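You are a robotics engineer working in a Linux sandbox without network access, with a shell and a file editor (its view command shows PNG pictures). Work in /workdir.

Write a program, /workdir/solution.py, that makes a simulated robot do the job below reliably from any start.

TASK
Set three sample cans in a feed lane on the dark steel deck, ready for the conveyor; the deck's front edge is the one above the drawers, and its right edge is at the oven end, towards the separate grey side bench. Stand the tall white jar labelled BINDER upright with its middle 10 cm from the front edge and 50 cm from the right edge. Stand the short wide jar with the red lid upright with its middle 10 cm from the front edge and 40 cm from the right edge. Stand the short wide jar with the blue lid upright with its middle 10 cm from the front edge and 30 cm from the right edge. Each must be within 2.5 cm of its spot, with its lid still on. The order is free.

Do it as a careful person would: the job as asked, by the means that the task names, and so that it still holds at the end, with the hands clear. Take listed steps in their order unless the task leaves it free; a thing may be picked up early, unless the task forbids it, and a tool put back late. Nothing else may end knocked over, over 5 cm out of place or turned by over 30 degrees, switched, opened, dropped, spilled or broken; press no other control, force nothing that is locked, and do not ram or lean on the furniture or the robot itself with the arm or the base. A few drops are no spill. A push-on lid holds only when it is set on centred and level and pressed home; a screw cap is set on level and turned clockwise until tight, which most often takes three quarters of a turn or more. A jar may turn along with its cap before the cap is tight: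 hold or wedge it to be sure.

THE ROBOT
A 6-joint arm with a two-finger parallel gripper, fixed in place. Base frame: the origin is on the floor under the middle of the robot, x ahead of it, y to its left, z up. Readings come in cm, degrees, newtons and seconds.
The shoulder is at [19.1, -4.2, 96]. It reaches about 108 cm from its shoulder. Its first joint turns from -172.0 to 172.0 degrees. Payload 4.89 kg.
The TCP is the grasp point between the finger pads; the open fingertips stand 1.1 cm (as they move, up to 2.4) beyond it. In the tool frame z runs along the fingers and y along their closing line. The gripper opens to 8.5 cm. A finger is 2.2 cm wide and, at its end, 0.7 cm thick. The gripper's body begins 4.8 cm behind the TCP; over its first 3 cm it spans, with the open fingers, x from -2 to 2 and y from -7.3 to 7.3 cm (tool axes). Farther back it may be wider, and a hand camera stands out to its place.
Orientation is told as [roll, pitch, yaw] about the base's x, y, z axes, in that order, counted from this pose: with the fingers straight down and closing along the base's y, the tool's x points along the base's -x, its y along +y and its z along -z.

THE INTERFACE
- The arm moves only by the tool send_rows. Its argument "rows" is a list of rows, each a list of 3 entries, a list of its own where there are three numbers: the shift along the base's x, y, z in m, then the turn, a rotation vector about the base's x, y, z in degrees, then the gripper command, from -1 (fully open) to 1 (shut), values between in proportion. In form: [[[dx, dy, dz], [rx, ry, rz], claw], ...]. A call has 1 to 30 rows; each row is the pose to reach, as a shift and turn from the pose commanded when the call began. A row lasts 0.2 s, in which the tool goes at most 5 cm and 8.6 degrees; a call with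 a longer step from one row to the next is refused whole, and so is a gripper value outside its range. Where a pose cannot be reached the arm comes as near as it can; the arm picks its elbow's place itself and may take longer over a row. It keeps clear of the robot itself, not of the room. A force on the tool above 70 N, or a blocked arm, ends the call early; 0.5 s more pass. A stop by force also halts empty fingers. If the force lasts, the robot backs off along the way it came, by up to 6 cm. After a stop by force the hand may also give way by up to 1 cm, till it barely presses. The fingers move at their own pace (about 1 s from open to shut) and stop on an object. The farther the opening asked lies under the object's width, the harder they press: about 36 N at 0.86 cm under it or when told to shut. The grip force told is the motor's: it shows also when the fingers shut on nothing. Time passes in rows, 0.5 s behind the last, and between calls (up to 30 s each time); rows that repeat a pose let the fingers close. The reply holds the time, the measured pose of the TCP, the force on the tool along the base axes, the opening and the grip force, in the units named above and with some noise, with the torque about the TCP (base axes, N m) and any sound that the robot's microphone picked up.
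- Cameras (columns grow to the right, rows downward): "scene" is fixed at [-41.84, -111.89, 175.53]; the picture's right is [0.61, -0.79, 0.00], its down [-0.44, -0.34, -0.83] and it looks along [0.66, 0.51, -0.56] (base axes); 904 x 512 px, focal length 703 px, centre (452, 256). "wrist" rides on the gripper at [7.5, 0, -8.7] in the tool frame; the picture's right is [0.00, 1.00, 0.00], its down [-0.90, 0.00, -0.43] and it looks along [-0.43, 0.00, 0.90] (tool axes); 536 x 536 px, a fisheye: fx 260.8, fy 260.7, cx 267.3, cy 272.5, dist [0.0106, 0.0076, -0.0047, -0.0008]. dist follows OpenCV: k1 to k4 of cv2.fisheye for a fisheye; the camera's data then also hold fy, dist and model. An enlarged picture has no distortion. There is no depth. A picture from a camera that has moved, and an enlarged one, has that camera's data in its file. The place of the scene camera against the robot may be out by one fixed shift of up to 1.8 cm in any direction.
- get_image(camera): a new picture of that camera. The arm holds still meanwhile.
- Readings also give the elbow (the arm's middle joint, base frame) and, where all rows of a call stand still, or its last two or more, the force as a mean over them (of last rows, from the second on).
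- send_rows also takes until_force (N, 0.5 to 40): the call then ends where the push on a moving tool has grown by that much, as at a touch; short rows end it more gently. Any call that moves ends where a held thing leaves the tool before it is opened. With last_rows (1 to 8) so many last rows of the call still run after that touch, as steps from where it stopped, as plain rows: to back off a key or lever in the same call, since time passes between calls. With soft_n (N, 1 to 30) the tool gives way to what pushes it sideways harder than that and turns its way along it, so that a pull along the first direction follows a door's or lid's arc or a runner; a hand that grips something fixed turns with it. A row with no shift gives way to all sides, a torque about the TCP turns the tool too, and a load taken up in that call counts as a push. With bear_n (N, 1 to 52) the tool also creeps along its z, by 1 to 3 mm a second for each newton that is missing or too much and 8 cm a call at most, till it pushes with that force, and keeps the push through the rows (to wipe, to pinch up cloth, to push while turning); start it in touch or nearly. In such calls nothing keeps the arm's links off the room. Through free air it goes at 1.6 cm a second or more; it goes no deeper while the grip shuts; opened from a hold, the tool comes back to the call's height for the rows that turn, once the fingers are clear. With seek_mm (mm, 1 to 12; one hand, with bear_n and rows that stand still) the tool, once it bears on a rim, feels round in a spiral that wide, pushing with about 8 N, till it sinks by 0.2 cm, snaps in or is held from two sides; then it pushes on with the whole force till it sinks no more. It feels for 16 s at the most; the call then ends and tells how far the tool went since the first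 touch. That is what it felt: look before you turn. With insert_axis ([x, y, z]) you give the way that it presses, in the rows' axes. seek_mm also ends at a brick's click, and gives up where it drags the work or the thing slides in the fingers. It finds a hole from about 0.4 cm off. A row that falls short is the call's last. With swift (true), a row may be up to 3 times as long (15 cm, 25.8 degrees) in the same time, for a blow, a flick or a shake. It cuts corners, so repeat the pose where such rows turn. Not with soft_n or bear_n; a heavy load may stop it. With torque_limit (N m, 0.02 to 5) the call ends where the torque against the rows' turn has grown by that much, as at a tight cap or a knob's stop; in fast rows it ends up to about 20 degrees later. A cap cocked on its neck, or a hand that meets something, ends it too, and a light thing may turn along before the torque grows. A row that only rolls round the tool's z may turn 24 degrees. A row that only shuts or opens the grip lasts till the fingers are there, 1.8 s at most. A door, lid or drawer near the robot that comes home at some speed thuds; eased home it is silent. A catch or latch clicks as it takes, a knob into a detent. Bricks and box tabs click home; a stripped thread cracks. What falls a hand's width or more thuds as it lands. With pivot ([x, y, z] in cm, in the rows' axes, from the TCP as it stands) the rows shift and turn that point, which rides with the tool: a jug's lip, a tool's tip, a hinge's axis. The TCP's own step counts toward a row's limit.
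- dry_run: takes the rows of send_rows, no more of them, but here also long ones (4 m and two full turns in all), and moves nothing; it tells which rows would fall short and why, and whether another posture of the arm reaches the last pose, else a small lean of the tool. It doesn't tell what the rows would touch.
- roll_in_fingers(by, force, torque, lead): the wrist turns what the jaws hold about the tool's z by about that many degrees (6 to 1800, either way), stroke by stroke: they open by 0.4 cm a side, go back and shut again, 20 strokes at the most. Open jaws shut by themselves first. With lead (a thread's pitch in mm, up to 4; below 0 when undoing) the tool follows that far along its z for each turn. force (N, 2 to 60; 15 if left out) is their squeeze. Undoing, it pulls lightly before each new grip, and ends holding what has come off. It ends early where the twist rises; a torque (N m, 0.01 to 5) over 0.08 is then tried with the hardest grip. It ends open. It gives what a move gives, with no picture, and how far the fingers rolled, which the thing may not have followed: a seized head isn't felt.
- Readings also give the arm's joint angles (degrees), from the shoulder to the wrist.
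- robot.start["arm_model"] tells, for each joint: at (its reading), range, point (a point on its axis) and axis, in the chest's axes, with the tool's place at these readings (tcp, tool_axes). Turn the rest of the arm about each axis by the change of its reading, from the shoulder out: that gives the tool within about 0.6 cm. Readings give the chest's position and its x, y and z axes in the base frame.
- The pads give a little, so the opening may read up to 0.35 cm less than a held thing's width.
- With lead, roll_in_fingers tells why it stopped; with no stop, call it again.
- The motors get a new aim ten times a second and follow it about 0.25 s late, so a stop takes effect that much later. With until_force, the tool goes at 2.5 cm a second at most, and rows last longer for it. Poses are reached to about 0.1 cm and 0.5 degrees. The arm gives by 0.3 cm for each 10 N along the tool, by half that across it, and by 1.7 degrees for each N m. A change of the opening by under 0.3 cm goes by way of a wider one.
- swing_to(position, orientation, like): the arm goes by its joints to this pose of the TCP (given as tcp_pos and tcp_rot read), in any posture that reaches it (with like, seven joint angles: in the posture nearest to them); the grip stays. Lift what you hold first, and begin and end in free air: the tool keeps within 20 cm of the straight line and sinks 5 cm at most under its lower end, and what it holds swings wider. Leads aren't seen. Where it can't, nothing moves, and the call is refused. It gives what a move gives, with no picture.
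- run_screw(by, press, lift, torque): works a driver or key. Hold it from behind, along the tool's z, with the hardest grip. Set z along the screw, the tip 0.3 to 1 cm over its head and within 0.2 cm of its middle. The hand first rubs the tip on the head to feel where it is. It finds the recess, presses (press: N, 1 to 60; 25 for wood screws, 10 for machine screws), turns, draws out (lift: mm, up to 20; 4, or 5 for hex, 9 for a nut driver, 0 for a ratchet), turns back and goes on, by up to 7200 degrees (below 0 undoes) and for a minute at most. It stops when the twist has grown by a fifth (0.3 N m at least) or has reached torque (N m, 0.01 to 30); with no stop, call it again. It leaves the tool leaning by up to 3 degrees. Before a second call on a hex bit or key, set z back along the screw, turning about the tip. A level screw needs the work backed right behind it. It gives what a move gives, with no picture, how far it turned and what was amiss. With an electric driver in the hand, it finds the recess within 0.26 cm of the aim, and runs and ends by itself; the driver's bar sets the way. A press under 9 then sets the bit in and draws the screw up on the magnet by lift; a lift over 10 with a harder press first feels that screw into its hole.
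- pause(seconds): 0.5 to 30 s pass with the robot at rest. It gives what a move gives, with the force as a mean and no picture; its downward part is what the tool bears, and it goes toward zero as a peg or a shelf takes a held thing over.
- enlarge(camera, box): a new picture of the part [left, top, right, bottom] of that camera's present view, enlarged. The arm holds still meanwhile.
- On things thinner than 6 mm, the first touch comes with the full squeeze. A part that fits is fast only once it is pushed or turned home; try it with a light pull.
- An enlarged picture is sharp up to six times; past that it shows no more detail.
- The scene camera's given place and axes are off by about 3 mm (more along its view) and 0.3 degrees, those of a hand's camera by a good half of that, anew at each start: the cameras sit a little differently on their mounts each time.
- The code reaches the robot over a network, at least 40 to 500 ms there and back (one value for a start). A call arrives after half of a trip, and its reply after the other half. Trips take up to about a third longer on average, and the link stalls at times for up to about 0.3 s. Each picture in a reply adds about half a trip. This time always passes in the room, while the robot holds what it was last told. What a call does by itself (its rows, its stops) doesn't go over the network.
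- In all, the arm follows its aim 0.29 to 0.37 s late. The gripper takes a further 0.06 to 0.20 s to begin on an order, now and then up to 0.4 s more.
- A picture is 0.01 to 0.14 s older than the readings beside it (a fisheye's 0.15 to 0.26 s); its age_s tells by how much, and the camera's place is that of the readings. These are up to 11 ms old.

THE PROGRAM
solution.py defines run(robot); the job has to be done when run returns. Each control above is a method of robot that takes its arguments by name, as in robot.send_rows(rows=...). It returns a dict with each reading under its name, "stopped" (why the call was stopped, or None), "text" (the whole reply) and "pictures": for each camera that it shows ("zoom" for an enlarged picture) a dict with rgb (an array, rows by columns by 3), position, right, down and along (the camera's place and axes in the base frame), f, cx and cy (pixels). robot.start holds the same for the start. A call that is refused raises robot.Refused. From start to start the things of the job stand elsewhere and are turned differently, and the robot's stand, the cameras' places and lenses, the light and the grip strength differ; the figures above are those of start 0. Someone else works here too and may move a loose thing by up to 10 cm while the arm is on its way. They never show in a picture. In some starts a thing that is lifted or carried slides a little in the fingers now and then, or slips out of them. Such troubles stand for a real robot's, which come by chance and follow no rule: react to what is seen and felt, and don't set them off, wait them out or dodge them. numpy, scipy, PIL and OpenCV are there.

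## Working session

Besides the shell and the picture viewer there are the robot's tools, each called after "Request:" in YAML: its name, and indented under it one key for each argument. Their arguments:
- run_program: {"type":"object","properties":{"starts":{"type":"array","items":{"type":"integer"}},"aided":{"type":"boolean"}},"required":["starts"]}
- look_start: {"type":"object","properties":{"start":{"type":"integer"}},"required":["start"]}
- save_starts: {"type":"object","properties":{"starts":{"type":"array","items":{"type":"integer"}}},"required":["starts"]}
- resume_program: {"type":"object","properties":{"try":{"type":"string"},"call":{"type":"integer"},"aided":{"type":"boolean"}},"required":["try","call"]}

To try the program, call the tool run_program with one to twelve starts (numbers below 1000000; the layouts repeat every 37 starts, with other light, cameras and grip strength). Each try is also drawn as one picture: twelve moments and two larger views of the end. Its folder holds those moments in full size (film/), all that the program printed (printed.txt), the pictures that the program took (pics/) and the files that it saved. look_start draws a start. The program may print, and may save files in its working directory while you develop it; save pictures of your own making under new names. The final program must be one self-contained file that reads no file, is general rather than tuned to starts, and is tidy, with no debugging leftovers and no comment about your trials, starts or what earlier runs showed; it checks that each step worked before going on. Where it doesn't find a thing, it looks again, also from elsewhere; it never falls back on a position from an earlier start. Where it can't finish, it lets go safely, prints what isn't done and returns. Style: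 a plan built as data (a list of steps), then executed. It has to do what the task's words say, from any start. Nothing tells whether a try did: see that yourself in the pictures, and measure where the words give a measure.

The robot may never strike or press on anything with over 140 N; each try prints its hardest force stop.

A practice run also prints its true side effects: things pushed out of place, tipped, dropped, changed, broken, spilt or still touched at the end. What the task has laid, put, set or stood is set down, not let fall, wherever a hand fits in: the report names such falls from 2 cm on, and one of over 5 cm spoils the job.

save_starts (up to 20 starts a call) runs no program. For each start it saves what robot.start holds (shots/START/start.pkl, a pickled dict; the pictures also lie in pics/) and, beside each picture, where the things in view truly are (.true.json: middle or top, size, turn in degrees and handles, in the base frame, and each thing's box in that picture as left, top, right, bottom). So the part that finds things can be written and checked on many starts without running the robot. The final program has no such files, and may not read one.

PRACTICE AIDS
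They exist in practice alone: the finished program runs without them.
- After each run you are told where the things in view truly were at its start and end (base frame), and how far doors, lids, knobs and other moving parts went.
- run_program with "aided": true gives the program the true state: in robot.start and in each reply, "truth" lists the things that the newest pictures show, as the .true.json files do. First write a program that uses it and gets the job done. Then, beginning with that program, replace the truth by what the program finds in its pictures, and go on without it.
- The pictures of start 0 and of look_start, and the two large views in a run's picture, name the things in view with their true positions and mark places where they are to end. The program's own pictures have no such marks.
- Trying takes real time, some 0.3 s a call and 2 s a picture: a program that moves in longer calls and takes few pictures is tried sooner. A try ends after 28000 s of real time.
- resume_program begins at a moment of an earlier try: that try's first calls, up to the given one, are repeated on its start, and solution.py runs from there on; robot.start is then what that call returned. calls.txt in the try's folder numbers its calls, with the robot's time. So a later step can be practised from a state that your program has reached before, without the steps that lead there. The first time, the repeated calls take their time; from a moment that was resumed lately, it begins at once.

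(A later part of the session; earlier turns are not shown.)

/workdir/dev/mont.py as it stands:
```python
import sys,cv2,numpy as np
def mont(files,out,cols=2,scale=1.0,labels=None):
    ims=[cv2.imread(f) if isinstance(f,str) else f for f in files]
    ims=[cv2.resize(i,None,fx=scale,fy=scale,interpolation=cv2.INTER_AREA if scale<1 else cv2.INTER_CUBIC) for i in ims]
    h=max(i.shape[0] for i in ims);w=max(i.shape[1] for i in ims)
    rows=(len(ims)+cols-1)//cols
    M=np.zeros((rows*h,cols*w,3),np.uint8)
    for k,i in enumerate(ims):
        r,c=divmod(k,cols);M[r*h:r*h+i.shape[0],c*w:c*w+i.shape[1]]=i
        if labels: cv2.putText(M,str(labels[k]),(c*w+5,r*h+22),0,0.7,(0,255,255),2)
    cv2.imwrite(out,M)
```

View /workdir/runs/003_start9/pics/000_scene.png

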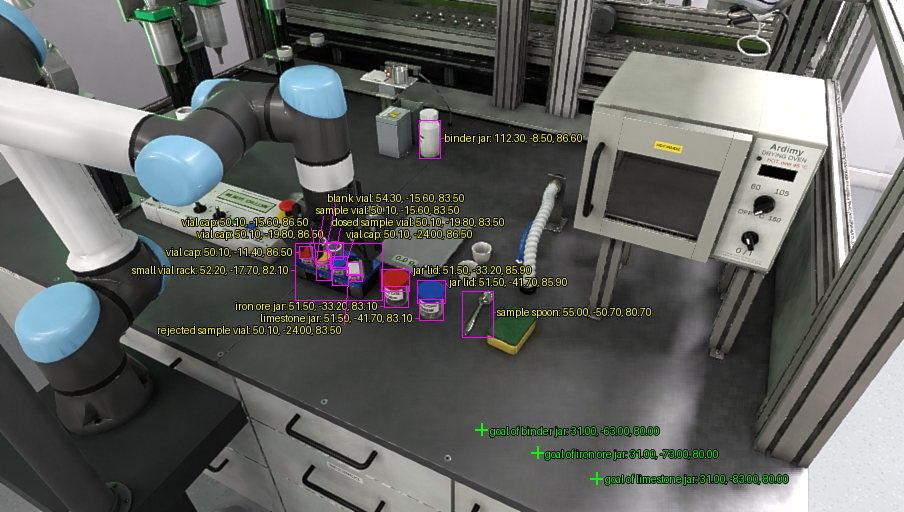

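View /workdir/runs/004_start7/pics/000_scene.png

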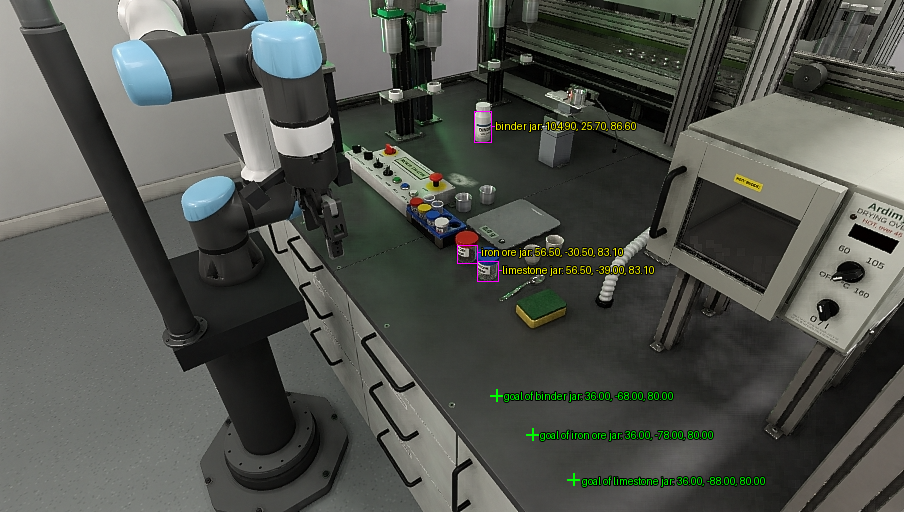

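```bash
cd /workdir; python3 -c "
import json
for s in (1,11,15,28):
  print(s)
  for x in json.load(open(f'shots/{s}/pics/000_scene.true.json'))['things']:
    if 'vial' in x['name'] and 'rack' not in x['name']: continue
    x.pop('box',None); print('  ',json.dumps(x)[:260])
" | head -60
```

```text
1
   {"name": "binder jar", "centre": [107.5, 30.9, 86.6], "size": [6.0, 5.8, 13.1], "yaw": 84.0, "tilt": 0, "foot_top_z": [80.0, 93.1]}
   {"name": "front deck strip", "top": [34.0, -30.0, 80.0], "size": [120.0, 25.0], "yaw": -90.0}
   {"name": "iron ore jar", "centre": [51.5, -25.6, 83.1], "size": [5.0, 4.8, 6.2], "yaw": -90.0, "tilt": 0, "foot_top_z": [80.0, 86.2]}
   {"name": "limestone jar", "centre": [51.5, -34.1, 83.1], "size": [5.0, 4.8, 6.2], "yaw": -90.0, "tilt": 0, "foot_top_z": [80.0, 86.2]}
   {"name": "jar lid", "centre": [51.5, -25.6, 85.9], "size": [5.6, 5.6, 1.3], "yaw": -90.0, "tilt": 0, "foot_top_z": [85.2, 86.5]}
   {"name": "jar lid", "centre": [51.5, -34.1, 85.9], "size": [5.6, 5.6, 1.3], "yaw": -90.0, "tilt": 0, "foot_top_z": [85.2, 86.5]}
   {"name": "small vial rack", "centre": [52.2, -10.1, 82.1], "size": [17.4, 8.6, 4.3], "yaw": -90.0, "tilt": 0, "foot_top_z": [80.0, 84.3]}
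   {"name": "bench scale tare button", "centre": [61.9, -27.1, 81.9], "handles": [[61.9, -27.1, 82.1]], "moves": "slides", "axis": [0.0, 0.0, -1.0], "now": -0.0, "shut_open": [0.0, 0.2]}
11
   {"name": "binder jar", "centre": [85.3, 13.2, 86.6], "size": [6.0, 5.8, 13.1], "yaw": 127.0, "tilt": 0, "foot_top_z": [80.0, 93.1]}
   {"name": "front deck strip", "top": [34.0, -25.0, 80.0], "size": [120.0, 25.0], "yaw": -90.0}
   {"name": "iron ore jar", "centre": [51.5, -25.8, 83.1], "size": [5.0, 4.8, 6.2], "yaw": -90.0, "tilt": 0, "foot_top_z": [80.0, 86.2]}
   {"name": "limestone jar", "centre": [51.5, -34.3, 83.1], "size": [5.0, 4.8, 6.2], "yaw": -90.0, "tilt": 0, "foot_top_z": [80.0, 86.2]}
   {"name": "jar lid", "centre": [51.5, -25.8, 85.9], "size": [5.6, 5.6, 1.3], "yaw": -90.0, "tilt": 0, "foot_top_z": [85.2, 86.5]}
   {"name": "small vial rack", "centre": [52.2, -10.3, 82.1], "size": [17.4, 8.6, 4.3], "yaw": -90.0, "tilt": 0, "foot_top_z": [80.0, 84.3]}
   {"name": "jar lid", "centre": [51.5, -34.3, 85.9], "size": [5.6, 5.6, 1.3], "yaw": -90.0, "tilt": 0, "foot_top_z": [85.2, 86.5]}
   {"name": "bench scale tare button", "centre": [61.9, -27.3, 81.9], "handles": [[61.9, -27.3, 82.1]], "moves": "slides", "axis": [0.0, 0.0, -1.0], "now": -0.0, "shut_open": [0.0, 0.2]}
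15
   {"name": "binder jar", "centre": [106.6, 6.3, 86.6], "size": [6.0, 5.8, 13.1], "yaw": 29.0, "tilt": 0, "foot_top_z": [80.0, 93.1]}
   {"name": "front deck strip", "top": [39.0, -25.0, 80.0], "size": [120.0, 25.0], "yaw": -90.0}
   {"name": "iron ore jar", "centre": [56.5, -21.3, 83.1], "size": [5.0, 4.8, 6.2], "yaw": -90.0, "tilt": 0, "foot_top_z": [80.0, 86.2]}
   {"name": "limestone jar", "centre": [56.5, -29.8, 83.1], "size": [5.0, 4.8, 6.2], "yaw": -90.0, "tilt": 0, "foot_top_z": [80.0, 86.2]}
   {"name": "jar lid", "centre": [56.5, -29.8, 85.9], "size": [5.6, 5.6, 1.3], "yaw": -90.0, "tilt": 0, "foot_top_z": [85.2, 86.5]}
   {"name": "jar lid", "centre": [56.5, -21.3, 85.9], "size": [5.6, 5.6, 1.3], "yaw": -90.0, "tilt": 0, "foot_top_z": [85.2, 86.5]}
   {"name": "sponge", "centre": [58.0, -47.3, 81.6], "corners": [[62.8, -44.8, 80.3], [53.8, -43.9, 80.3], [53.2, -49.8, 80.3], [62.1, -50.8, 82.9]], "top_z": 83.2}
   {"name": "sample spoon", "centre": [60.0, -38.8, 80.7], "size": [14.0, 2.9, 1.4], "yaw": 0.0, "tilt": 0, "foot_top_z": [80.0, 81.4], "handles": [[58.1, -38.8, 80.7]]}
   {"name": "porcelain crucible", "centre": [69.0, -32.3, 82.0], "size": [4.5, 4.3, 4.1], "yaw": -90.0, "tilt": 0, "foot_top_z": [80.0, 84.1]}
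   {"name": "bench scale tare button", "centre": [66.9, -22.8, 81.9], "handles": [[66.9, -22.8, 82.1]], "moves": "slides", "axis": [0.0, 0.0, -1.0], "now": -0.0, "shut_open": [0.0, 0.2]}
   {"name": "oven door", "centre": [68.6, -72.1, 114.4], "handles": [[63.9, -63.5, 114.1]], "moves": "turns", "axis": [0.0, 0.0, 1.0], "pivot": [67.4, -84.3, 0.0], "now": 0.0, "shut_open": [0.0, 110.0]}
28
   {"name": "binder jar", "centre": [98.8, -11.6, 86.6], "size": [6.0, 5.8, 13.1], "yaw": 114.0, "tilt": 0, "foot_top_z": [80.0, 93.1]}
   {"name": "front deck strip", "top": [34.0, -30.0, 80.0], "size": [120.0, 25.0], "yaw": -90.0}
   {"name": "iron ore jar", "centre": [51.5, -33.5, 83.1], "size": [5.0, 4.8, 6.2], "yaw": -90.0, "tilt": 0, "foot_top_z": [80.0, 86.2]}
   {"name": "limestone jar", "centre": [51.5, -42.0, 83.1], "size": [5.0, 4.8, 6.2], "yaw": -90.0, "tilt": 0, "foot_top_z": [80.0, 86.2]}
   {"name": "jar lid", "centre": [51.5, -33.5, 85.9], "size": [5.6, 5.6, 1.3], "yaw": -90.0, "tilt": 0, "foot_top_z": [85.2, 86.5]}
   {"name": "small vial rack", "centre": [52.2, -18.0, 82.1], "size": [17.4, 8.6, 4.3], "yaw": -90.0, "tilt": 0, "foot_top_z": [80.0, 84.3]}
```

```bash
cd /workdir/dev; cat > kin.py <<'E'
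import numpy as np, pickle
from scipy.spatial.transform import Rotation as Rot
from scipy.optimize import least_squares
d=pickle.load(open('/workdir/shots/0/start.pkl','rb')); M=d['arm_model']
CH=np.array([0,0,96.])
def fk(q):
    R=np.eye(3);t=np.zeros(3);pts=[]
    for a,p,ax,qq in zip(M['at'],M['point'],M['axis'],q):
        p=np.array(p);ax=np.array(ax,float)
        pts.append(R@p+t+CH)
        if not ax.any(): continue
        r=Rot.from_rotvec(ax/np.linalg.norm(ax)*np.radians(qq-a)).as_matrix()
        t=t+R@(p-r@p);R=R@r
    return R@np.array(M['tcp'])+t+CH, R@np.array(M['tool_axes']).T, np.array(pts)
R0=np.diag([-1.,1,-1])
def ori(az,tilt,roll=0):
    return Rot.from_euler('z',az,degrees=True).as_matrix()@Rot.from_euler('y',-tilt,degrees=True).as_matrix()@R0@Rot.from_euler('z',roll,degrees=True).as_matrix()
def ik(p,R,q0):
    idx=[0,1,3,4,5,6]
    lo=np.array(M['range'])[idx,0];hi=np.array(M['range'])[idx,1]
    def f(x):
        q=np.zeros(7);q[idx]=x;P,Q,_=fk(q)
        return np.r_[P-p,30*Rot.from_matrix(Q@R.T).as_rotvec()]
    r=least_squares(f,np.clip(np.array(q0,float)[idx],lo+.01,hi-.01),bounds=(lo,hi))
    q=np.zeros(7);q[idx]=r.x
    return q,np.linalg.norm(r.fun)
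if __name__=='__main__':
    np.set_printoptions(precision=1,suppress=True,linewidth=150)
    for s in (1,9,18):
        e=pickle.load(open(f'/workdir/shots/{s}/start.pkl','rb'));print(fk(e['joint angles'])[0],e['tcp_pos'],e['joint angles'])
    for p in ([112.3,-8.5,89],[112.3,-8.5,100],[100,10,89],[86,16,89],[31,-93,83.5],[36,-88,83.5],[31,-58,89]):
        p=np.array(p,float);az=np.degrees(np.arctan2(p[1],p[0]-6))
        for tilt in (0,20,30,40,45,50,60,70):
            for daz in (0,7):
                q,e=ik(p,ori(az+daz,tilt),[az,40,0,60,60,90,0])
                if e<.3 and daz==7: print(p,tilt,daz,q,'%.2f'%e,'elbow',fk(q)[2][3],'w1',fk(q)[2][4])
E
python3 kin.py
```

```text
[ 45.4 -23.4 111.5] [45.4, -23.45, 111.45] [-47.6, -7.1, 0.0, 100.8, 93.7, 90.2, -47.6]
[ 30.8 -37.5 107.6] [30.85, -37.46, 107.61] [-73.8, -7.8, 0.0, 107.0, 99.2, 90.0, -73.8]
[ 55.9   3.7 109.3] [55.94, 3.7, 109.2] [-11.3, -0.9, 0.0, 98.3, 97.5, 90.0, -11.3]
[112.3  -8.5  89. ] 45 7 [-14.5  84.    0.    7.9 135.6  78.1 -12.1] 0.00 elbow [ 47.1  -9.9 100.5] w1 [ 85.  -19.7  99.2]
[112.3  -8.5  89. ] 50 7 [-14.8  80.4   0.   18.4 147.5  76.9 -11.2] 0.00 elbow [ 46.7 -10.  103.1] w1 [ 84.2 -19.9  97. ]
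[112.3  -8.5  89. ] 60 7 [-15.3  80.3   0.   25.4 164.5  74.8  -9.1] 0.00 elbow [ 46.6 -10.4 103.1] w1 [ 83.  -20.3  92.6]
[112.3  -8.5  89. ] 70 7 [-15.6  84.1   0.   24.3 177.5  73.1  -6.4] 0.00 elbow [ 46.9 -10.7 100.4] w1 [ 82.7 -20.7  87.9]
[112.3  -8.5 100. ] 50 7 [-14.8  78.    0.    7.2 134.   76.9 -11.2] 0.00 elbow [ 46.4  -9.9 104.8] w1 [ 84.2 -19.9 108. ]
[112.3  -8.5 100. ] 60 7 [-15.3  73.3   0.   23.5 155.6  74.8  -9.1] 0.00 elbow [ 45.5 -10.  108.2] w1 [ 83.  -20.3 103.6]
[112.3  -8.5 100. ] 70 7 [-15.6  75.1   0.   26.6 170.8  73.1  -6.4] 0.00 elbow [ 45.7 -10.4 106.9] w1 [ 82.7 -20.7  98.9]
[100.  10.  89.] 20 7 [ -3.5  61.7   0.   39.7 120.6  84.4 -15.6] 0.00 elbow [ 43.4  -1.6 116.2] w1 [ 81.7  -4.  108.5]
[100.  10.  89.] 30 7 [ -4.3  57.7   0.   52.6 139.1  81.4 -15.1] 0.00 elbow [ 41.9  -2.  118.7] w1 [ 78.5  -4.7 105.1]
[100.  10.  89.] 40 7 [ -5.1  56.5   0.   61.2 156.2  78.5 -14.1] 0.00 elbow [ 41.3  -2.4 119.5] w1 [ 75.9  -5.5 101.3]
[100.  10.  89.] 45 7 [ -5.4  56.7   0.   64.2 164.4  77.  -13.3] 0.00 elbow [ 41.4  -2.7 119.4] w1 [74.9 -5.8 99.2]
[100.  10.  89.] 50 7 [ -5.8  57.4   0.   66.5 172.3  75.7 -12.4] 0.00 elbow [ 41.7  -2.9 118.9] w1 [74.1 -6.2 97.1]
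[100.  10.  89.] 60 7 [ -6.4  60.1   0.   68.9 187.4  73.2 -10. ] 0.00 elbow [ 42.7  -3.4 117.2] w1 [73.  -6.8 92.6]
[100.  10.  89.] 70 7 [ -6.9  64.2   0.   68.3 201.4  71.3  -7.1] 0.00 elbow [ 44.1  -3.9 114.5] w1 [72.8 -7.3 88. ]
[86. 16. 89.] 0 7 [  1.9  50.1   0.   54.8 104.9  90.  -16.4] 0.00 elbow [ 38.6   1.8 123.3] w1 [ 76.4   3.  113.2]
[86. 16. 89.] 20 7 [ -0.   42.    0.   77.1 138.2  83.8 -17.3] 0.00 elbow [ 34.5   0.7 127.6] w1 [ 68.7   0.7 108.5]
[86. 16. 89.] 30 7 [ -1.   40.8   0.   85.1 154.5  80.5 -16.9] 0.00 elbow [ 33.8   0.2 128.2] w1 [ 65.5  -0.3 105.2]
[86. 16. 89.] 40 7 [ -2.   41.4   0.   91.2 170.8  77.1 -15.8] 0.00 elbow [ 34.1  -0.3 127.9] w1 [ 62.9  -1.3 101.4]
[86. 16. 89.] 45 7 [ -2.5  42.3   0.   93.5 178.9  75.4 -15. ] 0.00 elbow [ 34.6  -0.6 127.4] w1 [61.9 -1.7 99.3]
[86. 16. 89.] 50 7 [ -3.   43.7   0.   95.3 187.   73.9 -14.1] 0.00 elbow [ 35.4  -0.8 126.7] w1 [61.1 -2.2 97.1]
[86. 16. 89.] 60 7 [ -3.8  47.7   0.   97.1 202.8  71.  -11.5] 0.00 elbow [ 37.4  -1.4 124.6] w1 [60.  -2.9 92.6]
[86. 16. 89.] 70 7 [ -4.5  52.8   0.   96.5 217.8  68.6  -8.2] 0.00 elbow [ 39.8  -2.  121.7] w1 [59.8 -3.5 88. ]
[ 31.  -93.   83.5] 20 7 [-84.4  68.1   0.   34.9 122.3  84.5 -15.5] 0.00 elbow [ 10.6 -39.2 111.8] w1 [ 14.3 -77.2 102.9]
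[ 31.  -93.   83.5] 30 7 [-85.1  64.1   0.   48.3 141.3  81.5 -15. ] 0.00 elbow [ 10.  -38.  114.6] w1 [ 13.1 -74.2  99.6]
[ 31.  -93.   83.5] 40 7 [-85.8  63.1   0.   56.6 158.3  78.6 -13.9] 0.00 elbow [  9.4 -37.8 115.2] w1 [ 11.9 -71.7  95.8]
[ 31.  -93.   83.5] 45 7 [-86.2  63.5   0.   59.4 166.4  77.2 -13.1] 0.00 elbow [  9.2 -37.9 115. ] w1 [ 11.4 -70.8  93.7]
[ 31.  -93.   83.5] 50 7 [-86.5  64.3   0.   61.4 174.1  75.9 -12.2] 0.00 elbow [  9.  -38.2 114.4] w1 [ 11.  -70.   91.6]
[ 31.  -93.   83.5] 60 7 [-87.1  67.3   0.   62.9 188.8  73.5  -9.8] 0.00 elbow [  8.7 -39.1 112.4] w1 [ 10.2 -69.   87.1]
[ 31.  -93.   83.5] 70 7 [-87.6  71.8   0.   61.4 202.1  71.6  -6.9] 0.00 elbow [  8.4 -40.3 109.3] w1 [  9.6 -68.9  82.5]
[ 36.  -88.   83.5] 20 7 [-81.   61.6   0.   48.2 129.   84.3 -15.8] 0.00 elbow [ 12.6 -36.8 116.2] w1 [ 18.4 -73.2 103. ]
[ 36.  -88.   83.5] 30 7 [-81.7  59.    0.   58.8 146.6  81.3 -15.3] 0.00 elbow [ 11.9 -35.9 117.9] w1 [ 16.9 -70.3  99.6]
[ 36.  -88.   83.5] 40 7 [-82.5  58.7   0.   65.9 163.2  78.3 -14.3] 0.00 elbow [ 11.4 -35.9 118.1] w1 [ 15.6 -67.9  95.8]
[ 36.  -88.   83.5] 45 7 [-82.9  59.3   0.   68.4 171.1  76.9 -13.5] 0.00 elbow [ 11.2 -36.2 117.7] w1 [ 15.  -67.   93.7]
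[ 36.  -88.   83.5] 50 7 [-83.3  60.3   0.   70.1 178.9  75.5 -12.5] 0.00 elbow [ 11.  -36.6 117. ] w1 [ 14.5 -66.2  91.6]
[ 36.  -88.   83.5] 60 7 [-83.9  63.6   0.   71.5 193.6  73.  -10.2] 0.00 elbow [ 10.7 -37.8 114.9] w1 [ 13.7 -65.3  87.1]
[ 36.  -88.   83.5] 70 7 [-84.4  68.3   0.   70.  207.1  71.1  -7.2] 0.00 elbow [ 10.6 -39.2 111.7] w1 [ 13.1 -65.2  82.5]
[ 31. -58.  89.] 0 7 [-78.9  26.    0.   96.4 122.4  90.  -19.2] 0.00 elbow [ 10.3 -18.1 134.2] w1 [ 16.6 -50.6 113.2]
[ 31. -58.  89.] 20 7 [-81.9  21.3   0.  112.3 152.2  82.6 -20.9] 0.00 elbow [  8.9 -15.2 135.6] w1 [ 12.9 -43.3 108.5]
[ 31. -58.  89.] 30 7 [-83.5  21.5   0.  118.9 168.3  78.3 -20.9] 0.00 elbow [  8.5 -15.4 135.5] w1 [ 11.3 -40.2 105.3]
[ 31. -58.  89.] 40 7 [-85.3  23.9   0.  124.3 185.4  73.9 -20.1] 0.00 elbow [  8.1 -17.1 134.8] w1 [  9.8 -37.7 101.5]
[ 31. -58.  89.] 45 7 [-86.1  26.    0.  126.4 194.3  71.7 -19.4] 0.00 elbow [  8.  -18.5 134.2] w1 [  9.2 -36.7  99.4]
[ 31. -58.  89.] 50 7 [-87.   28.7   0.  128.  203.3  69.4 -18.3] 0.00 elbow [  7.8 -20.3 133.3] w1 [  8.6 -35.8  97.3]
[ 31. -58.  89.] 60 7 [-88.5  35.4   0.  129.6 221.6  65.3 -15.4] 0.00 elbow [  7.3 -24.6 130.6] w1 [  7.6 -34.7  92.8]
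[ 31. -58.  89.] 70 7 [-89.8  43.4   0.  128.8 239.3  61.9 -11.2] 0.00 elbow [  6.8 -29.2 126.9] w1 [  6.8 -34.5  88.1]
```

```bash
cd /workdir/dev; cat > lib0.py <<'E'
import pickle
import numpy as np
from scipy.spatial.transform import Rotation as Rot
R0=np.diag([-1.,1,-1])
def ori(az,tilt,roll=0):
    return Rot.from_euler('z',az,degrees=True).as_matrix()@Rot.from_euler('y',-tilt,degrees=True).as_matrix()@R0@Rot.from_euler('z',roll,degrees=True).as_matrix()
class Arm:
    def __init__(s,robot):
        s.r=robot;s.last=robot.start;s.g=-1;s.n=0
    def pose(s):
        return np.array(s.last['tcp_pos'],float),Rot.from_euler('xyz',s.last['tcp_rot'],degrees=True).as_matrix()@R0
    def move(s,p,R=None,g=None,step=3.5,**kw):
        if g is not None: s.g=g
        P,Q=s.pose(); p=np.array(p,float)
        if R is None: R=Q
        rv=Rot.from_matrix(R@Q.T).as_rotvec(degrees=True)
        n=int(max(np.linalg.norm(p-P)/step,np.linalg.norm(rv)/6,1)+.999)
        if n>30:
            s.move(P+(p-P)/2,Rot.from_rotvec(rv/2,degrees=True).as_matrix()@Q,step=step);return s.move(p,R,step=step,**kw)
        rows=[[((p-P)*k/n/100).tolist(),(rv*k/n).tolist(),s.g] for k in range(1,n+1)]
        s.last=s.r.send_rows(rows=rows,**kw)
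        L=s.last
        print('move',np.round(p,1),'->',L['tcp_pos'],L['tcp_rot'],'F',L['wrist_force'],'w',L['gripper_width'],L['gripper_force'],'q',L['joint angles'],L['stopped'],list(L.get('pictures',{})),'t',L['clock'])
        return L
    def grip(s,g):
        s.g=g
        s.last=L=s.r.send_rows(rows=[[[0,0,0],[0,0,0],g]]*3)
        print('grip',g,L['text'].replace('\n','; '))
    def shot(s,name,cam='wrist',box=None):
        r=s.r.get_image(camera=cam) if box is None else s.r.enlarge(camera=cam,box=box)
        pickle.dump(r,open(name+'.pkl','wb'))
        return r
E
cat lib0.py - > ../solution.py <<'E'
def run(robot):
    a=Arm(robot)
    P,Q=a.pose()
    a.move([P[0],P[1],116])
    print(a.last['text'])
    a.move([40,-35,116],ori(-45,0)); r=a.shot('A'); print(r.keys(), r['text'])
    a.move([30,-72,116],ori(-75,0)); a.shot('B')
    r=a.shot('Bz',box=[168,130,368,330]); print({k:(v if k!='rgb' else v.shape) for k,v in r['pictures']['zoom'].items()})
    a.move([30,-85,112],ori(-90,10)); a.shot('B2')
    a.move([45,-35,116],ori(-30,10))
    a.move([68,8,114],ori(8,20)); a.shot('C')
    a.move([68,8,108],ori(8,50)); a.shot('D')
    a.shot('S','scene')
E
```

```text
(no output)
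```

Request:
run_program:
  starts: [0]
  aided: true

```text
start 0: the program ran to its end; ended at 19 s after 14 calls; force stops 0; side effects: none; picture: runs/005_start0/film.png
truly, at the start (base frame, cm): binder jar middle [86.1, 16.1, 86.6], turned 119.0 degrees; front deck strip top [34.0, -25.0, 80.0], turned -90.0 degrees; iron ore jar middle [51.5, -21.0, 83.1], turned -90.0 degrees; limestone jar middle [51.5, -29.5, 83.1], turned -90.0 degrees
truly, at the end (base frame, cm): binder jar middle [86.1, 16.1, 86.6], turned 119.0 degrees; front deck strip top [34.0, -25.0, 80.0], turned -90.0 degrees; iron ore jar middle [51.5, -21.0, 83.1], turned -90.0 degrees; limestone jar middle [51.5, -29.5, 83.1], turned -90.0 degrees; emergency stop button middle [61.0, 8.0, 87.4], slid to 0.0 (shut 0.0, open 0.8); jar cap middle [86.1, 16.1, 92.6], turned 119.0 degrees; rear mixer button middle [52.9, 7.6, 85.6], slid to -0.0 (shut 0.0, open 0.4); front mixer button middle [52.9, 12.4, 85.6], slid to -0.0 (shut 0.0, open 0.4); steel sample cup middle [65.0, -1.0, 82.0], turned -90.0 degrees; steel sample cup middle [73.5, -1.5, 82.0], turned -90.0 degrees; dose button middle [52.9, 17.2, 85.6], slid to -0.0 (shut 0.0, open 0.4); vial cap middle [50.1, 0.8, 86.5], turned -90.0 degrees; blank vial middle [54.3, 0.8, 83.5], turned -90.0 degrees; vial cap middle [50.1, -3.4, 86.5], turned -90.0 degrees; blank vial middle [54.3, -3.4, 83.5], turned -90.0 degrees; grams dial middle [52.9, 22.8, 86.0], turned to 0.0 degrees (shut 0.0, open 100.0)
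truly, parts that move: bench scale tare button slides from 0 (shut) to 2 (open) mm: -0 at the start, -0 to -0 on the way, -0 at the end; oven door turns from 0 (shut) to 110 (open) degrees: 0 at the start, 0 to 0 on the way, 0 at the end; oven temperature dial turns from 0 (shut) to 270 (open) degrees: 0 at the start, 0 to 0 on the way, 0 at the end; oven switch turns from 0 (shut) to 60 (open) degrees: 0 at the start, 0 to 0 on the way, 0 at the end; emergency stop button slides from 0 (shut) to 8 (open) mm: 0 at the start, 0 to 0 on the way, 0 at the end; rear mixer button slides from 0 (shut) to 4 (open) mm: -0 at the start, -0 to -0 on the way, -0 at the end; front mixer button slides from 0 (shut) to 4 (open) mm: -0 at the start, -0 to -0 on the way, -0 at the end; dose button slides from 0 (shut) to 4 (open) mm: -0 at the start, -0 to -0 on the way, -0 at the end
move [  4.  -50.2 116. ] -> [3.98, -50.19, 116.11] [-0.1, 0.0, 0.0] F [-0.3, -0.3, 0.3] w 8.53 0.0 q [-107.8, -1.0, 0.0, 88.4, 87.4, 90.0, -107.8] None [] t 1.4
clock: 1.4
tcp_pos: [3.98, -50.19, 116.11]
tcp_rot: [-0.1, 0.0, 0.0]
wrist_force: [-0.3, -0.3, 0.3]
moment: [-0.01, 0.01, -0.01]
gripper_width: 8.53
gripper_force: 0.0
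joint angles: [-107.8, -1.0, 0.0, 88.4, 87.4, 90.0, -107.8]
elbow: [7.17, 0.34, 138.34]
joints allow a turn about the tool's z of: [280.0, -60.0]
chest position: [-0.01, -0.0, 96.0]
chest axes: [[1.0, 0.0, 0.0], [0.0, 1.0, 0.0], [0.0, 0.0, 1.0]]
move [ 40. -35. 116.] -> [40.0, -35.08, 115.97] [0.0, 0.0, -45.1] F [0.7, 0.0, -0.7] w 8.53 0.0 q [-61.8, -2.9, 0.0, 90.4, 87.5, 90.0, -16.7] None [] t 4.6
dict_keys(['stopped', 'text', 'taken', 'truth', 'pictures']) taken
move [ 30. -72. 116.] -> [30.05, -71.98, 115.93] [0.3, 0.4, -74.9] F [-0.6, -1.2, 0.3] w 8.53 0.0 q [-81.7, 40.2, 0.0, 32.3, 72.2, 89.8, -6.9] None [] t 7.6
{'position': array([ 28.14, -64.75, 124.72]), 'right': array([0.9653, 0.2611, 0.0043]), 'down': array([ 0.2347, -0.8745,  0.4245]), 'along': array([ 0.1146, -0.4088, -0.9054]), 'f': 596.5, 'cx': 265.6, 'cy': 388.7, 'age_s': 0.252, 'rgb': (536, 536, 3)}
move [ 30. -85. 112.] -> [30.02, -83.66, 112.12] [-0.2, -9.9, -88.5] F [0.1, 0.1, 0.8] w 8.53 0.0 q [-82.5, 59.2, 0.0, 5.9, 75.0, 91.2, 6.0] None [] t 9.3
move [ 45. -35. 116.] -> [44.85, -35.16, 116.17] [0.0, -10.0, -30.2] F [0.1, 0.6, -0.1] w 8.53 0.1 q [-59.3, -3.6, 0.0, 93.6, 98.7, 85.2, -28.7] None [] t 13.3
move [ 68.   8. 114.] -> [68.05, 8.2, 113.85] [0.0, -20.0, 8.1] F [-0.5, 1.1, -0.4] w 8.53 0.0 q [-6.8, 5.9, 0.0, 91.5, 116.7, 85.0, -14.0] None [] t 17.2
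move [ 68.   8. 108.] -> [68.1, 7.86, 108.04] [0.2, -50.1, 7.9] F [0.6, 0.6, -0.2] w 8.53 0.1 q [-10.9, 4.1, 0.0, 120.5, 173.1, 75.5, -12.3] None [] t 19.0
```

```bash
cd /workdir/runs/005_start0; ls . pics; cat calls.txt | cut -c1-150; cd /workdir/dev; python3 -c "
from mont import mont
import glob
fs=sorted(glob.glob('../runs/005_start0/pics/*.png'));print(fs)
fs=[f for f in fs if 'scene' not in f and '000' not in f.split('/')[-1]]
mont(fs,'v.png',3,1.0,[f.split('/')[-1] for f in fs])
"
```

```text
.:
A.pkl
B.pkl
B2.pkl
Bz.pkl
C.pkl
D.pkl
S.pkl
calls.txt
film
film.png
pics
printed.txt
solution.py

pics:
000_scene.json
000_scene.png
000_wrist.json
000_wrist.png
003_wrist.json
003_wrist.png
006_wrist.json
006_wrist.png
007_zoom.json
007_zoom.png
009_wrist.json
009_wrist.png
013_wrist.json
013_wrist.png
016_wrist.json
016_wrist.png
017_scene.json
017_scene.png
1 1.4 s send_rows
2 4.6 s send_rows
3 4.7 s get_image
4 7.6 s send_rows
5 7.7 s get_image
6 7.8 s enlarge
7 9.3 s send_rows
8 9.4 s get_image
9 13.3 s send_rows
10 17.2 s send_rows
11 17.2 s get_image
12 19.0 s send_rows
13 19.0 s get_image
14 19.1 s get_image
['../runs/005_start0/pics/000_scene.png', '../runs/005_start0/pics/000_wrist.png', '../runs/005_start0/pics/003_wrist.png', '../runs/005_start0/pics/006_wrist.png', '../runs/005_start0/pics/007_zoom.png', '../runs/005_start0/pics/009_wrist.png', '../runs/005_start0/pics/013_wrist.png', '../runs/005_start0/pics/016_wrist.png', '../runs/005_start0/pics/017_scene.png']
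```

View /workdir/dev/v.png

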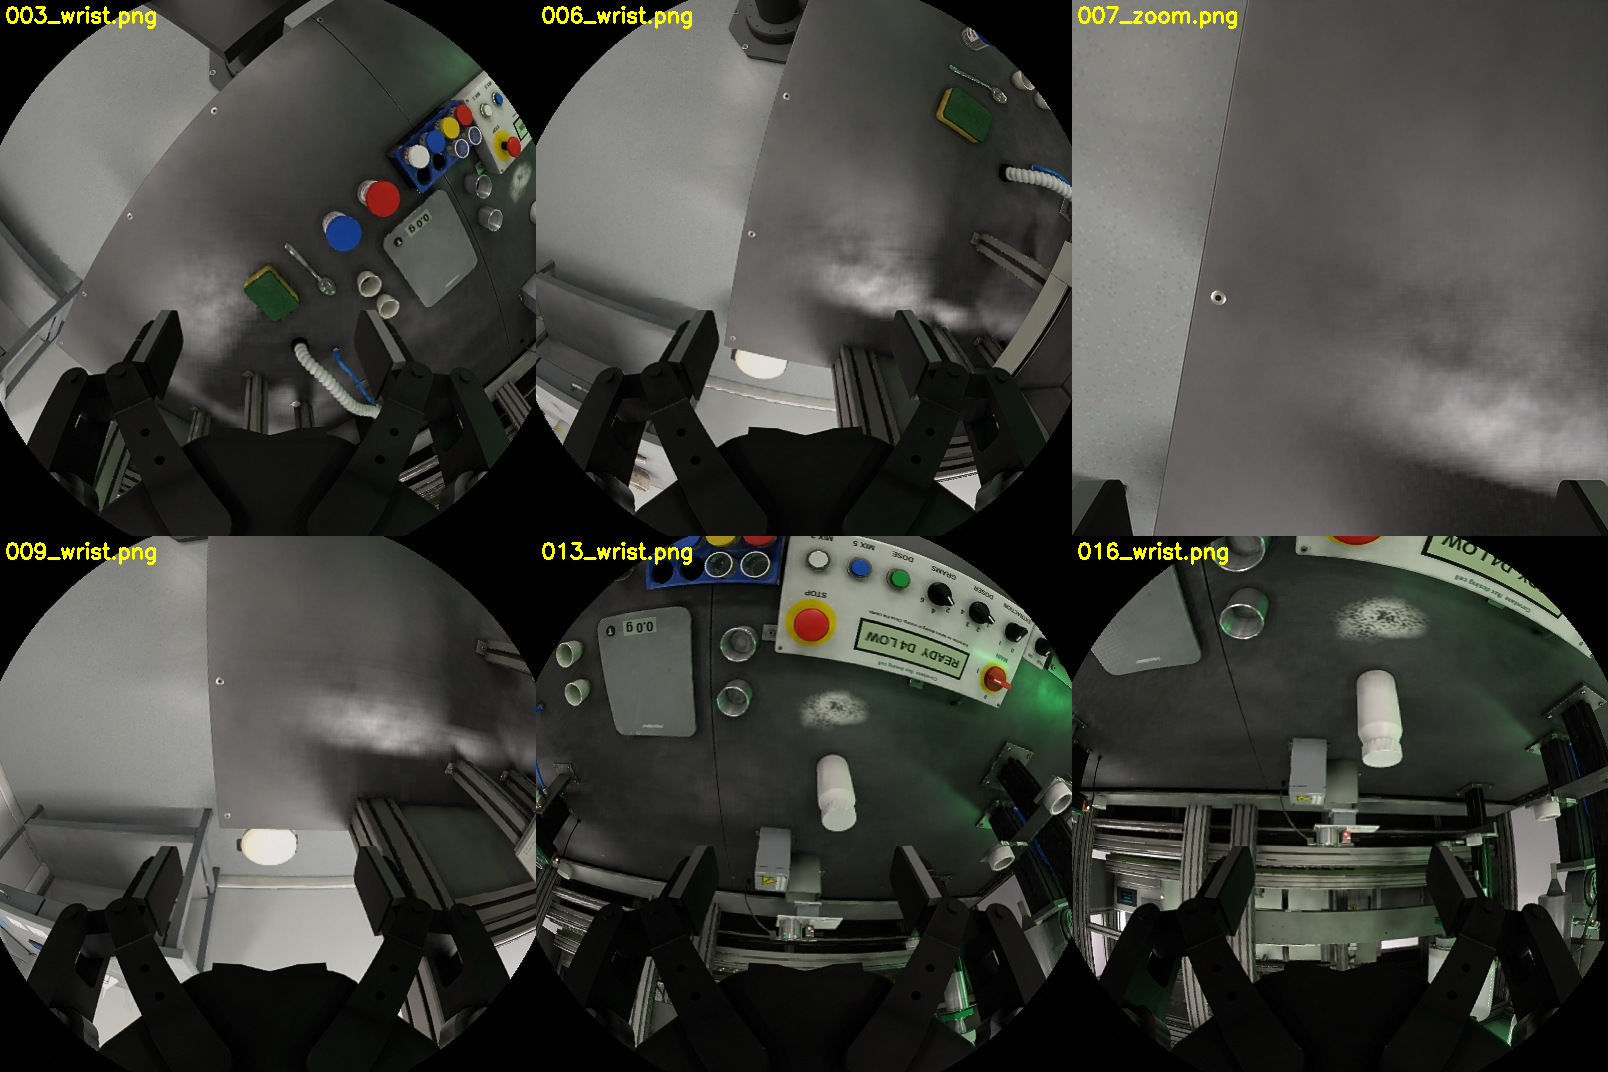

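```bash
cd /workdir/dev; cat >> lib0.py <<'E'
def proj(pic,P):
    d=np.array(P,float)-pic['position']; x,y,z=d@pic['right'],d@pic['down'],d@pic['along']
    if pic.get('model')=='fisheye':
        r=np.hypot(x,y);t=np.arctan2(r,z);k=pic['dist'];td=t*(1+k[0]*t**2+k[1]*t**4+k[2]*t**6+k[3]*t**8)
        return np.array([pic['cx']+pic['f']*td*x/r,pic['cy']+pic['fy']*td*y/r])
    return np.array([pic['cx']+pic['f']*x/z,pic['cy']+pic['f']*y/z])
def zoom(a,name,cam,P,half):
    pic=a.r.start['pictures']['scene'] if cam=='scene' else a.shot(name+'w')['pictures']['wrist']
    u,v=proj(pic,P)
    return a.shot(name,cam,[int(u-half),int(v-half),int(u+half),int(v+half)])
def tr(r,name):
    return [t for t in r['truth'] if t['name']==name]
E
cat lib0.py - > ../solution.py <<'E'
def run(robot):
    a=Arm(robot)
    print(robot.start['truth'])
    P,Q=a.pose()
    a.move([P[0],P[1],112])
    a.move([40,-30,108],ori(-45,20))
    J=np.array([51.5,-29.5,83.3]);R=ori(-45,20)
    a.move(J-R[:,2]*10,R); zoom(a,'b0','wrist',J,90)
    a.move(J,R,until_force=8); a.shot('b1')
    zoom(a,'b1s','scene',J+[0,0,6],80)
    a.grip(1); a.shot('b2'); zoom(a,'b2s','scene',J+[0,0,2],45)
    a.move(J+[0,0,10]); r=a.shot('b3'); print(r['truth']); print(robot.pause(seconds=1)['text'])
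    G=np.array([31,-78,83.3]);R=ori(-75,20)
    a.move(G+[0,0,10],R)
    a.move(G+[0,0,1.5],R)
    a.move(G-[0,0,1],R,until_force=5,step=.3); print(a.last['text'])
    zoom(a,'b4s','scene',G+[0,0,6],90)
    a.grip(-1)
    a.move(G-R[:,2]*12); r=a.shot('b5'); print(r['truth'])
    a.move([45,-35,110],ori(-30,20))
    W=np.array([86.1,16.1,90.]);R=ori(10,50)
    a.move([68,12,108],R)
    a.move(W-R[:,2]*12,R); r=zoom(a,'w0','wrist',W-[0,0,3],110);print(r['truth'])
    a.move(W,R,until_force=8); a.shot('w1'); zoom(a,'w1s','scene',W,60)
    a.grip(1); a.shot('w2')
    a.move(W+[0,0,10]); r=a.shot('w3'); print(r['truth']); print(robot.pause(seconds=1)['text'])
    G=np.array([31,-58,90]);R=ori(-70,50)
    a.move([62,-25,101],ori(-30,50))
    a.move(G+[0,0,10],R)
    a.move(G+[0,0,1.5],R)
    a.move(G-[0,0,1],R,until_force=5,step=.3); print(a.last['text'])
    zoom(a,'w4s','scene',G+[0,0,0],90)
    a.grip(-1)
    a.move(G-R[:,2]*10); r=a.shot('w5'); print(r['truth'])
E
```

```text
(no output)
```

Request:
run_program:
  starts: [0]
  aided: true

```text
start 0: the program crashed; ended at 24 s after 18 calls; force stops 0; side effects: lime jar is still touched; lime jar/cap is still touched; picture: runs/006_start0/film.png
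truly, at the start (base frame, cm): binder jar middle [86.1, 16.1, 86.6], turned 119.0 degrees; front deck strip top [34.0, -25.0, 80.0], turned -90.0 degrees; iron ore jar middle [51.5, -21.0, 83.1], turned -90.0 degrees; limestone jar middle [51.5, -29.5, 83.1], turned -90.0 degrees
truly, at the end (base frame, cm): binder jar middle [86.1, 16.1, 86.6], turned 119.0 degrees; iron ore jar middle [51.5, -21.0, 83.1], turned -90.0 degrees; limestone jar middle [31.0, -78.0, 83.1], turned -120.0 degrees; jar lid middle [31.0, -78.0, 85.9], turned -120.0 degrees; sponge middle [53.0, -47.0, 81.6]; flux cupboard door middle [24.4, -80.8, 43.8], turned to 0.0 degrees (shut 0.0, open 110.0); oven switch middle [64.1, -89.2, 108.3], turned to 0.0 degrees (shut 0.0, open 60.0)
truly, parts that move: bench scale tare button slides from 0 (shut) to 2 (open) mm: -0 at the start, -0 to -0 on the way, -0 at the end; cup drawer slides from 0 (shut) to 400 (open) mm: 0 at the start, 0 to 0 on the way, 0 at the end; oven switch turns from 0 (shut) to 60 (open) degrees: 0 at the start, 0 to 0 on the way, 0 at the end; oven door turns from 0 (shut) to 110 (open) degrees: 0 at the start, 0 to 0 on the way, 0 at the end; oven temperature dial turns from 0 (shut) to 270 (open) degrees: 0 at the start, 0 to 0 on the way, 0 at the end; flux cupboard door turns from 0 (shut) to 110 (open) degrees: 0 at the start, 0 to 0 on the way, 0 at the end
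0.9]
mean force: [-0.22, -0.07, -0.47]
moment: [0.0, 0.01, 0.01]
gripper_width: 5.83
gripper_force: 31.4
joint angles: [-47.8, 6.7, 0.0, 123.9, 150.8, 88.9, -2.7]
elbow: [9.85, -3.18, 138.07]
chest position: [-0.01, -0.0, 96.0]
chest axes: [[1.0, 0.0, 0.0], [0.0, 1.0, 0.0], [0.0, 0.0, 1.0]]
move [ 31.  -78.   93.3] -> [31.02, -78.06, 93.31] [0.0, -20.0, -74.7] F [0.1, 0.9, -0.3] w 5.83 31.2 q [-82.4, 39.9, 0.0, 74.2, 133.9, 87.4, -7.2] None [] t 20.1
move [ 31.  -78.   84.8] -> [31.02, -78.08, 84.78] [0.0, -20.1, -75.2] F [0.6, 0.0, -0.6] w 5.83 30.4 q [-82.4, 45.6, 0.0, 77.9, 143.5, 87.6, -6.7] None [] t 21.4
move [ 31.  -78.   82.3] -> [30.96, -77.97, 83.37] [0.0, -20.1, -75.2] F [-0.1, 0.1, 0.7] w 5.76 30.0 q [-82.4, 46.6, 0.0, 78.5, 145.0, 87.6, -6.7] stopped in row 8: the force on the tool changed by as much as was asked; the commanded pose now lies on the row's line, as far along as the tool got [] t 23.6
clock: 23.6
tcp_pos: [30.96, -77.97, 83.37]
tcp_rot: [0.0, -20.1, -75.2]
wrist_force: [-0.1, 0.1, 0.7]
moment: [-0.02, -0.04, 0.02]
gripper_width: 5.76
gripper_force: 30.0
joint angles: [-82.4, 46.6, 0.0, 78.5, 145.0, 87.6, -6.7]
elbow: [10.85, -30.47, 125.22]
joints allow a turn about the tool's z of: [180.0, -160.0]
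chest position: [-0.01, -0.0, 96.0]
chest axes: [[1.0, 0.0, 0.0], [0.0, 1.0, 0.0], [0.0, 0.0, 1.0]]
stopped in row 8: the force on the tool changed by as much as was asked; the commanded pose now lies on the row's line, as far along as the tool got
Traceback (most recent call last):
  File "solution.py", line 61, in run
    zoom(a,'b4s','scene',G+[0,0,6],90)
    ~~~~^^^^^^^^^^^^^^^^^^^^^^^^^^^^^^
  File "solution.py", line 42, in zoom
    return a.shot(name,cam,[int(u-half),int(v-half),int(u+half),int(v+half)])
           ~~~~~~^^^^^^^^^^^^^^^^^^^^^^^^^^^^^^^^^^^^^^^^^^^^^^^^^^^^^^^^^^^^
  File "solution.py", line 30, in shot
    r=s.r.get_image(camera=cam) if box is None else s.r.enlarge(camera=cam,box=box)
                                                    ~~~~~~~~~~~^^^^^^^^^^^^^^^^^^^^
Refused: 520 is not a number from 0 to 512
```

```bash
cd /workdir/dev; sed -i 's/    u,v=proj(pic,P)$/    u,v=proj(pic,P);H,W=pic["rgb"].shape[:2];u=np.clip(u,half,W-half);v=np.clip(v,half,H-half)/' lib0.py ../solution.py; sed -i "s/print(robot.start\['truth'\])/pass/; s/; print(a.last\['text'\])//; s/print(robot.pause(seconds=1)\['text'\])/print(robot.pause(seconds=1)['mean force'])/; s/print(r\['truth'\])/print([(t['name'],t['centre'],t.get('size'),t.get('tilt')) for t in r['truth'] if 'jar' in t['name']])/" ../solution.py;  sed -i "s/print('grip',g,L\['text'\].replace.*/print('grip',g,L['gripper_width'],L['gripper_force'],L['wrist_force'],L['clock'])/" lib0.py ../solution.py
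```

```text
(no output)
```

Request:
run_program:
  starts: [0]
  aided: true

```text
start 0: the program ran to its end; ended at 60 s after 42 calls; force stops 0; side effects: none; picture: runs/007_start0/film.png
truly, at the start (base frame, cm): binder jar middle [86.1, 16.1, 86.6], turned 119.0 degrees; front deck strip top [34.0, -25.0, 80.0], turned -90.0 degrees; iron ore jar middle [51.5, -21.0, 83.1], turned -90.0 degrees; limestone jar middle [51.5, -29.5, 83.1], turned -90.0 degrees
truly, at the end (base frame, cm): binder jar middle [31.2, -58.4, 86.6], turned 38.0 degrees; front deck strip top [34.0, -25.0, 80.0], turned -90.0 degrees; limestone jar middle [31.1, -78.0, 83.1], turned -120.0 degrees; jar cap middle [31.2, -58.4, 92.6], turned 38.0 degrees; sponge middle [53.0, -47.0, 81.6]; jar lid middle [31.1, -78.0, 85.9], turned -120.0 degrees; sample spoon middle [55.0, -38.5, 80.7], turned 0.0 degrees; cup drawer middle [38.7, -30.6, 66.2], slid to 0.0 (shut 0.0, open 40.0); jar lid middle [51.5, -21.0, 85.9], turned -90.0 degrees; porcelain crucible middle [64.0, -32.0, 82.0], turned -90.0 degrees; oven door middle [63.6, -72.1, 114.4], turned to 0.0 degrees (shut 0.0, open 110.0)
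truly, parts that move: bench scale tare button slides from 0 (shut) to 2 (open) mm: -0 at the start, -0 to -0 on the way, -0 at the end; cup drawer slides from 0 (shut) to 400 (open) mm: 0 at the start, 0 to 0 on the way, 0 at the end; oven switch turns from 0 (shut) to 60 (open) degrees: 0 at the start, 0 to 0 on the way, 0 at the end; oven door turns from 0 (shut) to 110 (open) degrees: 0 at the start, 0 to 0 on the way, 0 at the end; oven temperature dial turns from 0 (shut) to 270 (open) degrees: 0 at the start, 0 to 0 on the way, 0 at the end; flux cupboard door turns from 0 (shut) to 110 (open) degrees: 0 at the start, 0 to 0 on the way, 0 at the end; emergency stop button slides from 0 (shut) to 8 (open) mm: 0 at the start, 0 to 0 on the way, 0 at the end; dose button slides from 0 (shut) to 4 (open) mm: -0 at the start, -0 to -0 on the way, -0 at the end
 t 30.6
move [ 68.  12. 108.] -> [68.01, 12.12, 107.99] [0.1, -50.0, 10.0] F [-0.5, 0.5, 0.3] w 8.51 0.1 q [-6.0, 5.1, 0.0, 119.6, 173.5, 77.7, -10.4] None [] t 34.4
move [77.  14.5 97.7] -> [77.11, 14.49, 97.71] [0.0, -50.0, 10.2] F [-0.5, 0.1, 0.0] w 8.46 0.1 q [-2.4, 26.3, 0.0, 110.2, 185.9, 80.4, -8.1] None [] t 35.9
[('binder jar', [86.1, 16.1, 86.6], [6.0, 5.8, 13.1], 0), ('iron ore jar', [51.5, -21.0, 83.1], [5.0, 4.8, 6.2], 0), ('limestone jar', [31.1, -78.0, 83.1], [5.0, 4.8, 6.2], 0), ('jar cap', [86.1, 16.1, 92.6], [5.1, 5.1, 1.8], 0)]
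move [86.1 16.1 90. ] -> [86.08, 16.16, 89.98] [0.0, -50.0, 9.6] F [0.3, 0.5, -0.5] w 8.46 0.0 q [-0.3, 43.0, 0.0, 95.0, 187.5, 82.3, -6.5] None [] t 41.6
grip 1 5.72 35.8 [-0.1, -0.5, 0.0] 43.7
move [ 86.1  16.1 100. ] -> [86.11, 16.0, 100.11] [0.1, -50.0, 9.6] F [0.5, -0.4, -1.1] w 5.72 35.5 q [-0.5, 33.8, 0.0, 92.5, 175.9, 82.2, -6.5] None [] t 45.1
[('binder jar', [86.2, 16.0, 96.7], [6.0, 5.8, 13.1], 0), ('iron ore jar', [51.5, -21.0, 83.1], [5.0, 4.8, 6.2], 0), ('limestone jar', [31.1, -78.0, 83.1], [5.0, 4.8, 6.2], 0), ('jar cap', [86.2, 16.0, 102.7], [5.1, 5.1, 1.8], 0)]
[0.01, -0.07, -0.56]
move [ 62. -25. 101.] -> [61.99, -25.05, 100.81] [-0.1, -49.9, -29.9] F [0.1, -0.7, -0.5] w 5.66 34.6 q [-39.7, 10.7, 0.0, 126.9, 187.1, 82.6, -6.3] None [] t 50.2
move [ 31. -58. 100.] -> [30.9, -58.03, 100.04] [0.5, -49.9, -70.4] F [-0.2, 0.5, -1.8] w 5.66 34.5 q [-82.9, 13.6, 0.0, 124.7, 187.4, 80.0, -8.1] None [] t 53.5
move [ 31.  -58.   91.5] -> [30.94, -57.85, 91.55] [-0.3, -50.2, -69.8] F [0.3, -0.1, -0.6] w 5.66 34.8 q [-82.7, 25.3, 0.0, 127.8, 202.6, 80.5, -8.3] None [] t 54.9
move [ 31. -58.  89.] -> [31.07, -58.01, 90.16] [-0.3, -50.1, -69.8] F [0.4, 0.2, 0.0] w 5.66 34.8 q [-82.6, 27.5, 0.0, 127.6, 204.6, 80.6, -8.2] stopped in row 7: the force on the tool changed by as much as was asked; the commanded pose now lies on the row's line, as far along as the tool got [] t 56.9
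grip -1 8.51 0.0 [-0.1, 0.1, 0.6] 58.9
move [ 28.4 -50.8  96.4] -> [28.36, -50.76, 96.37] [-0.3, -50.2, -69.9] F [0.7, 0.3, 0.7] w 8.51 0.0 q [-85.5, 10.3, 0.0, 138.5, 197.9, 78.4, -10.1] None [] t 60.2
[('binder jar', [31.2, -58.4, 86.6], [6.0, 5.8, 13.1], 0), ('iron ore jar', [51.5, -21.0, 83.1], [5.0, 4.8, 6.2], 0), ('limestone jar', [31.1, -78.0, 83.1], [5.0, 4.8, 6.2], 0), ('jar cap', [31.2, -58.4, 92.6], [5.1, 5.1, 1.8], 0), ('jar lid', [31.1, -78.0, 85.9], [5.6, 5.6, 1.3], 0), ('jar lid', [51.5, -21.0, 85.9], [5.6, 5.6, 1.3], 0)]
```

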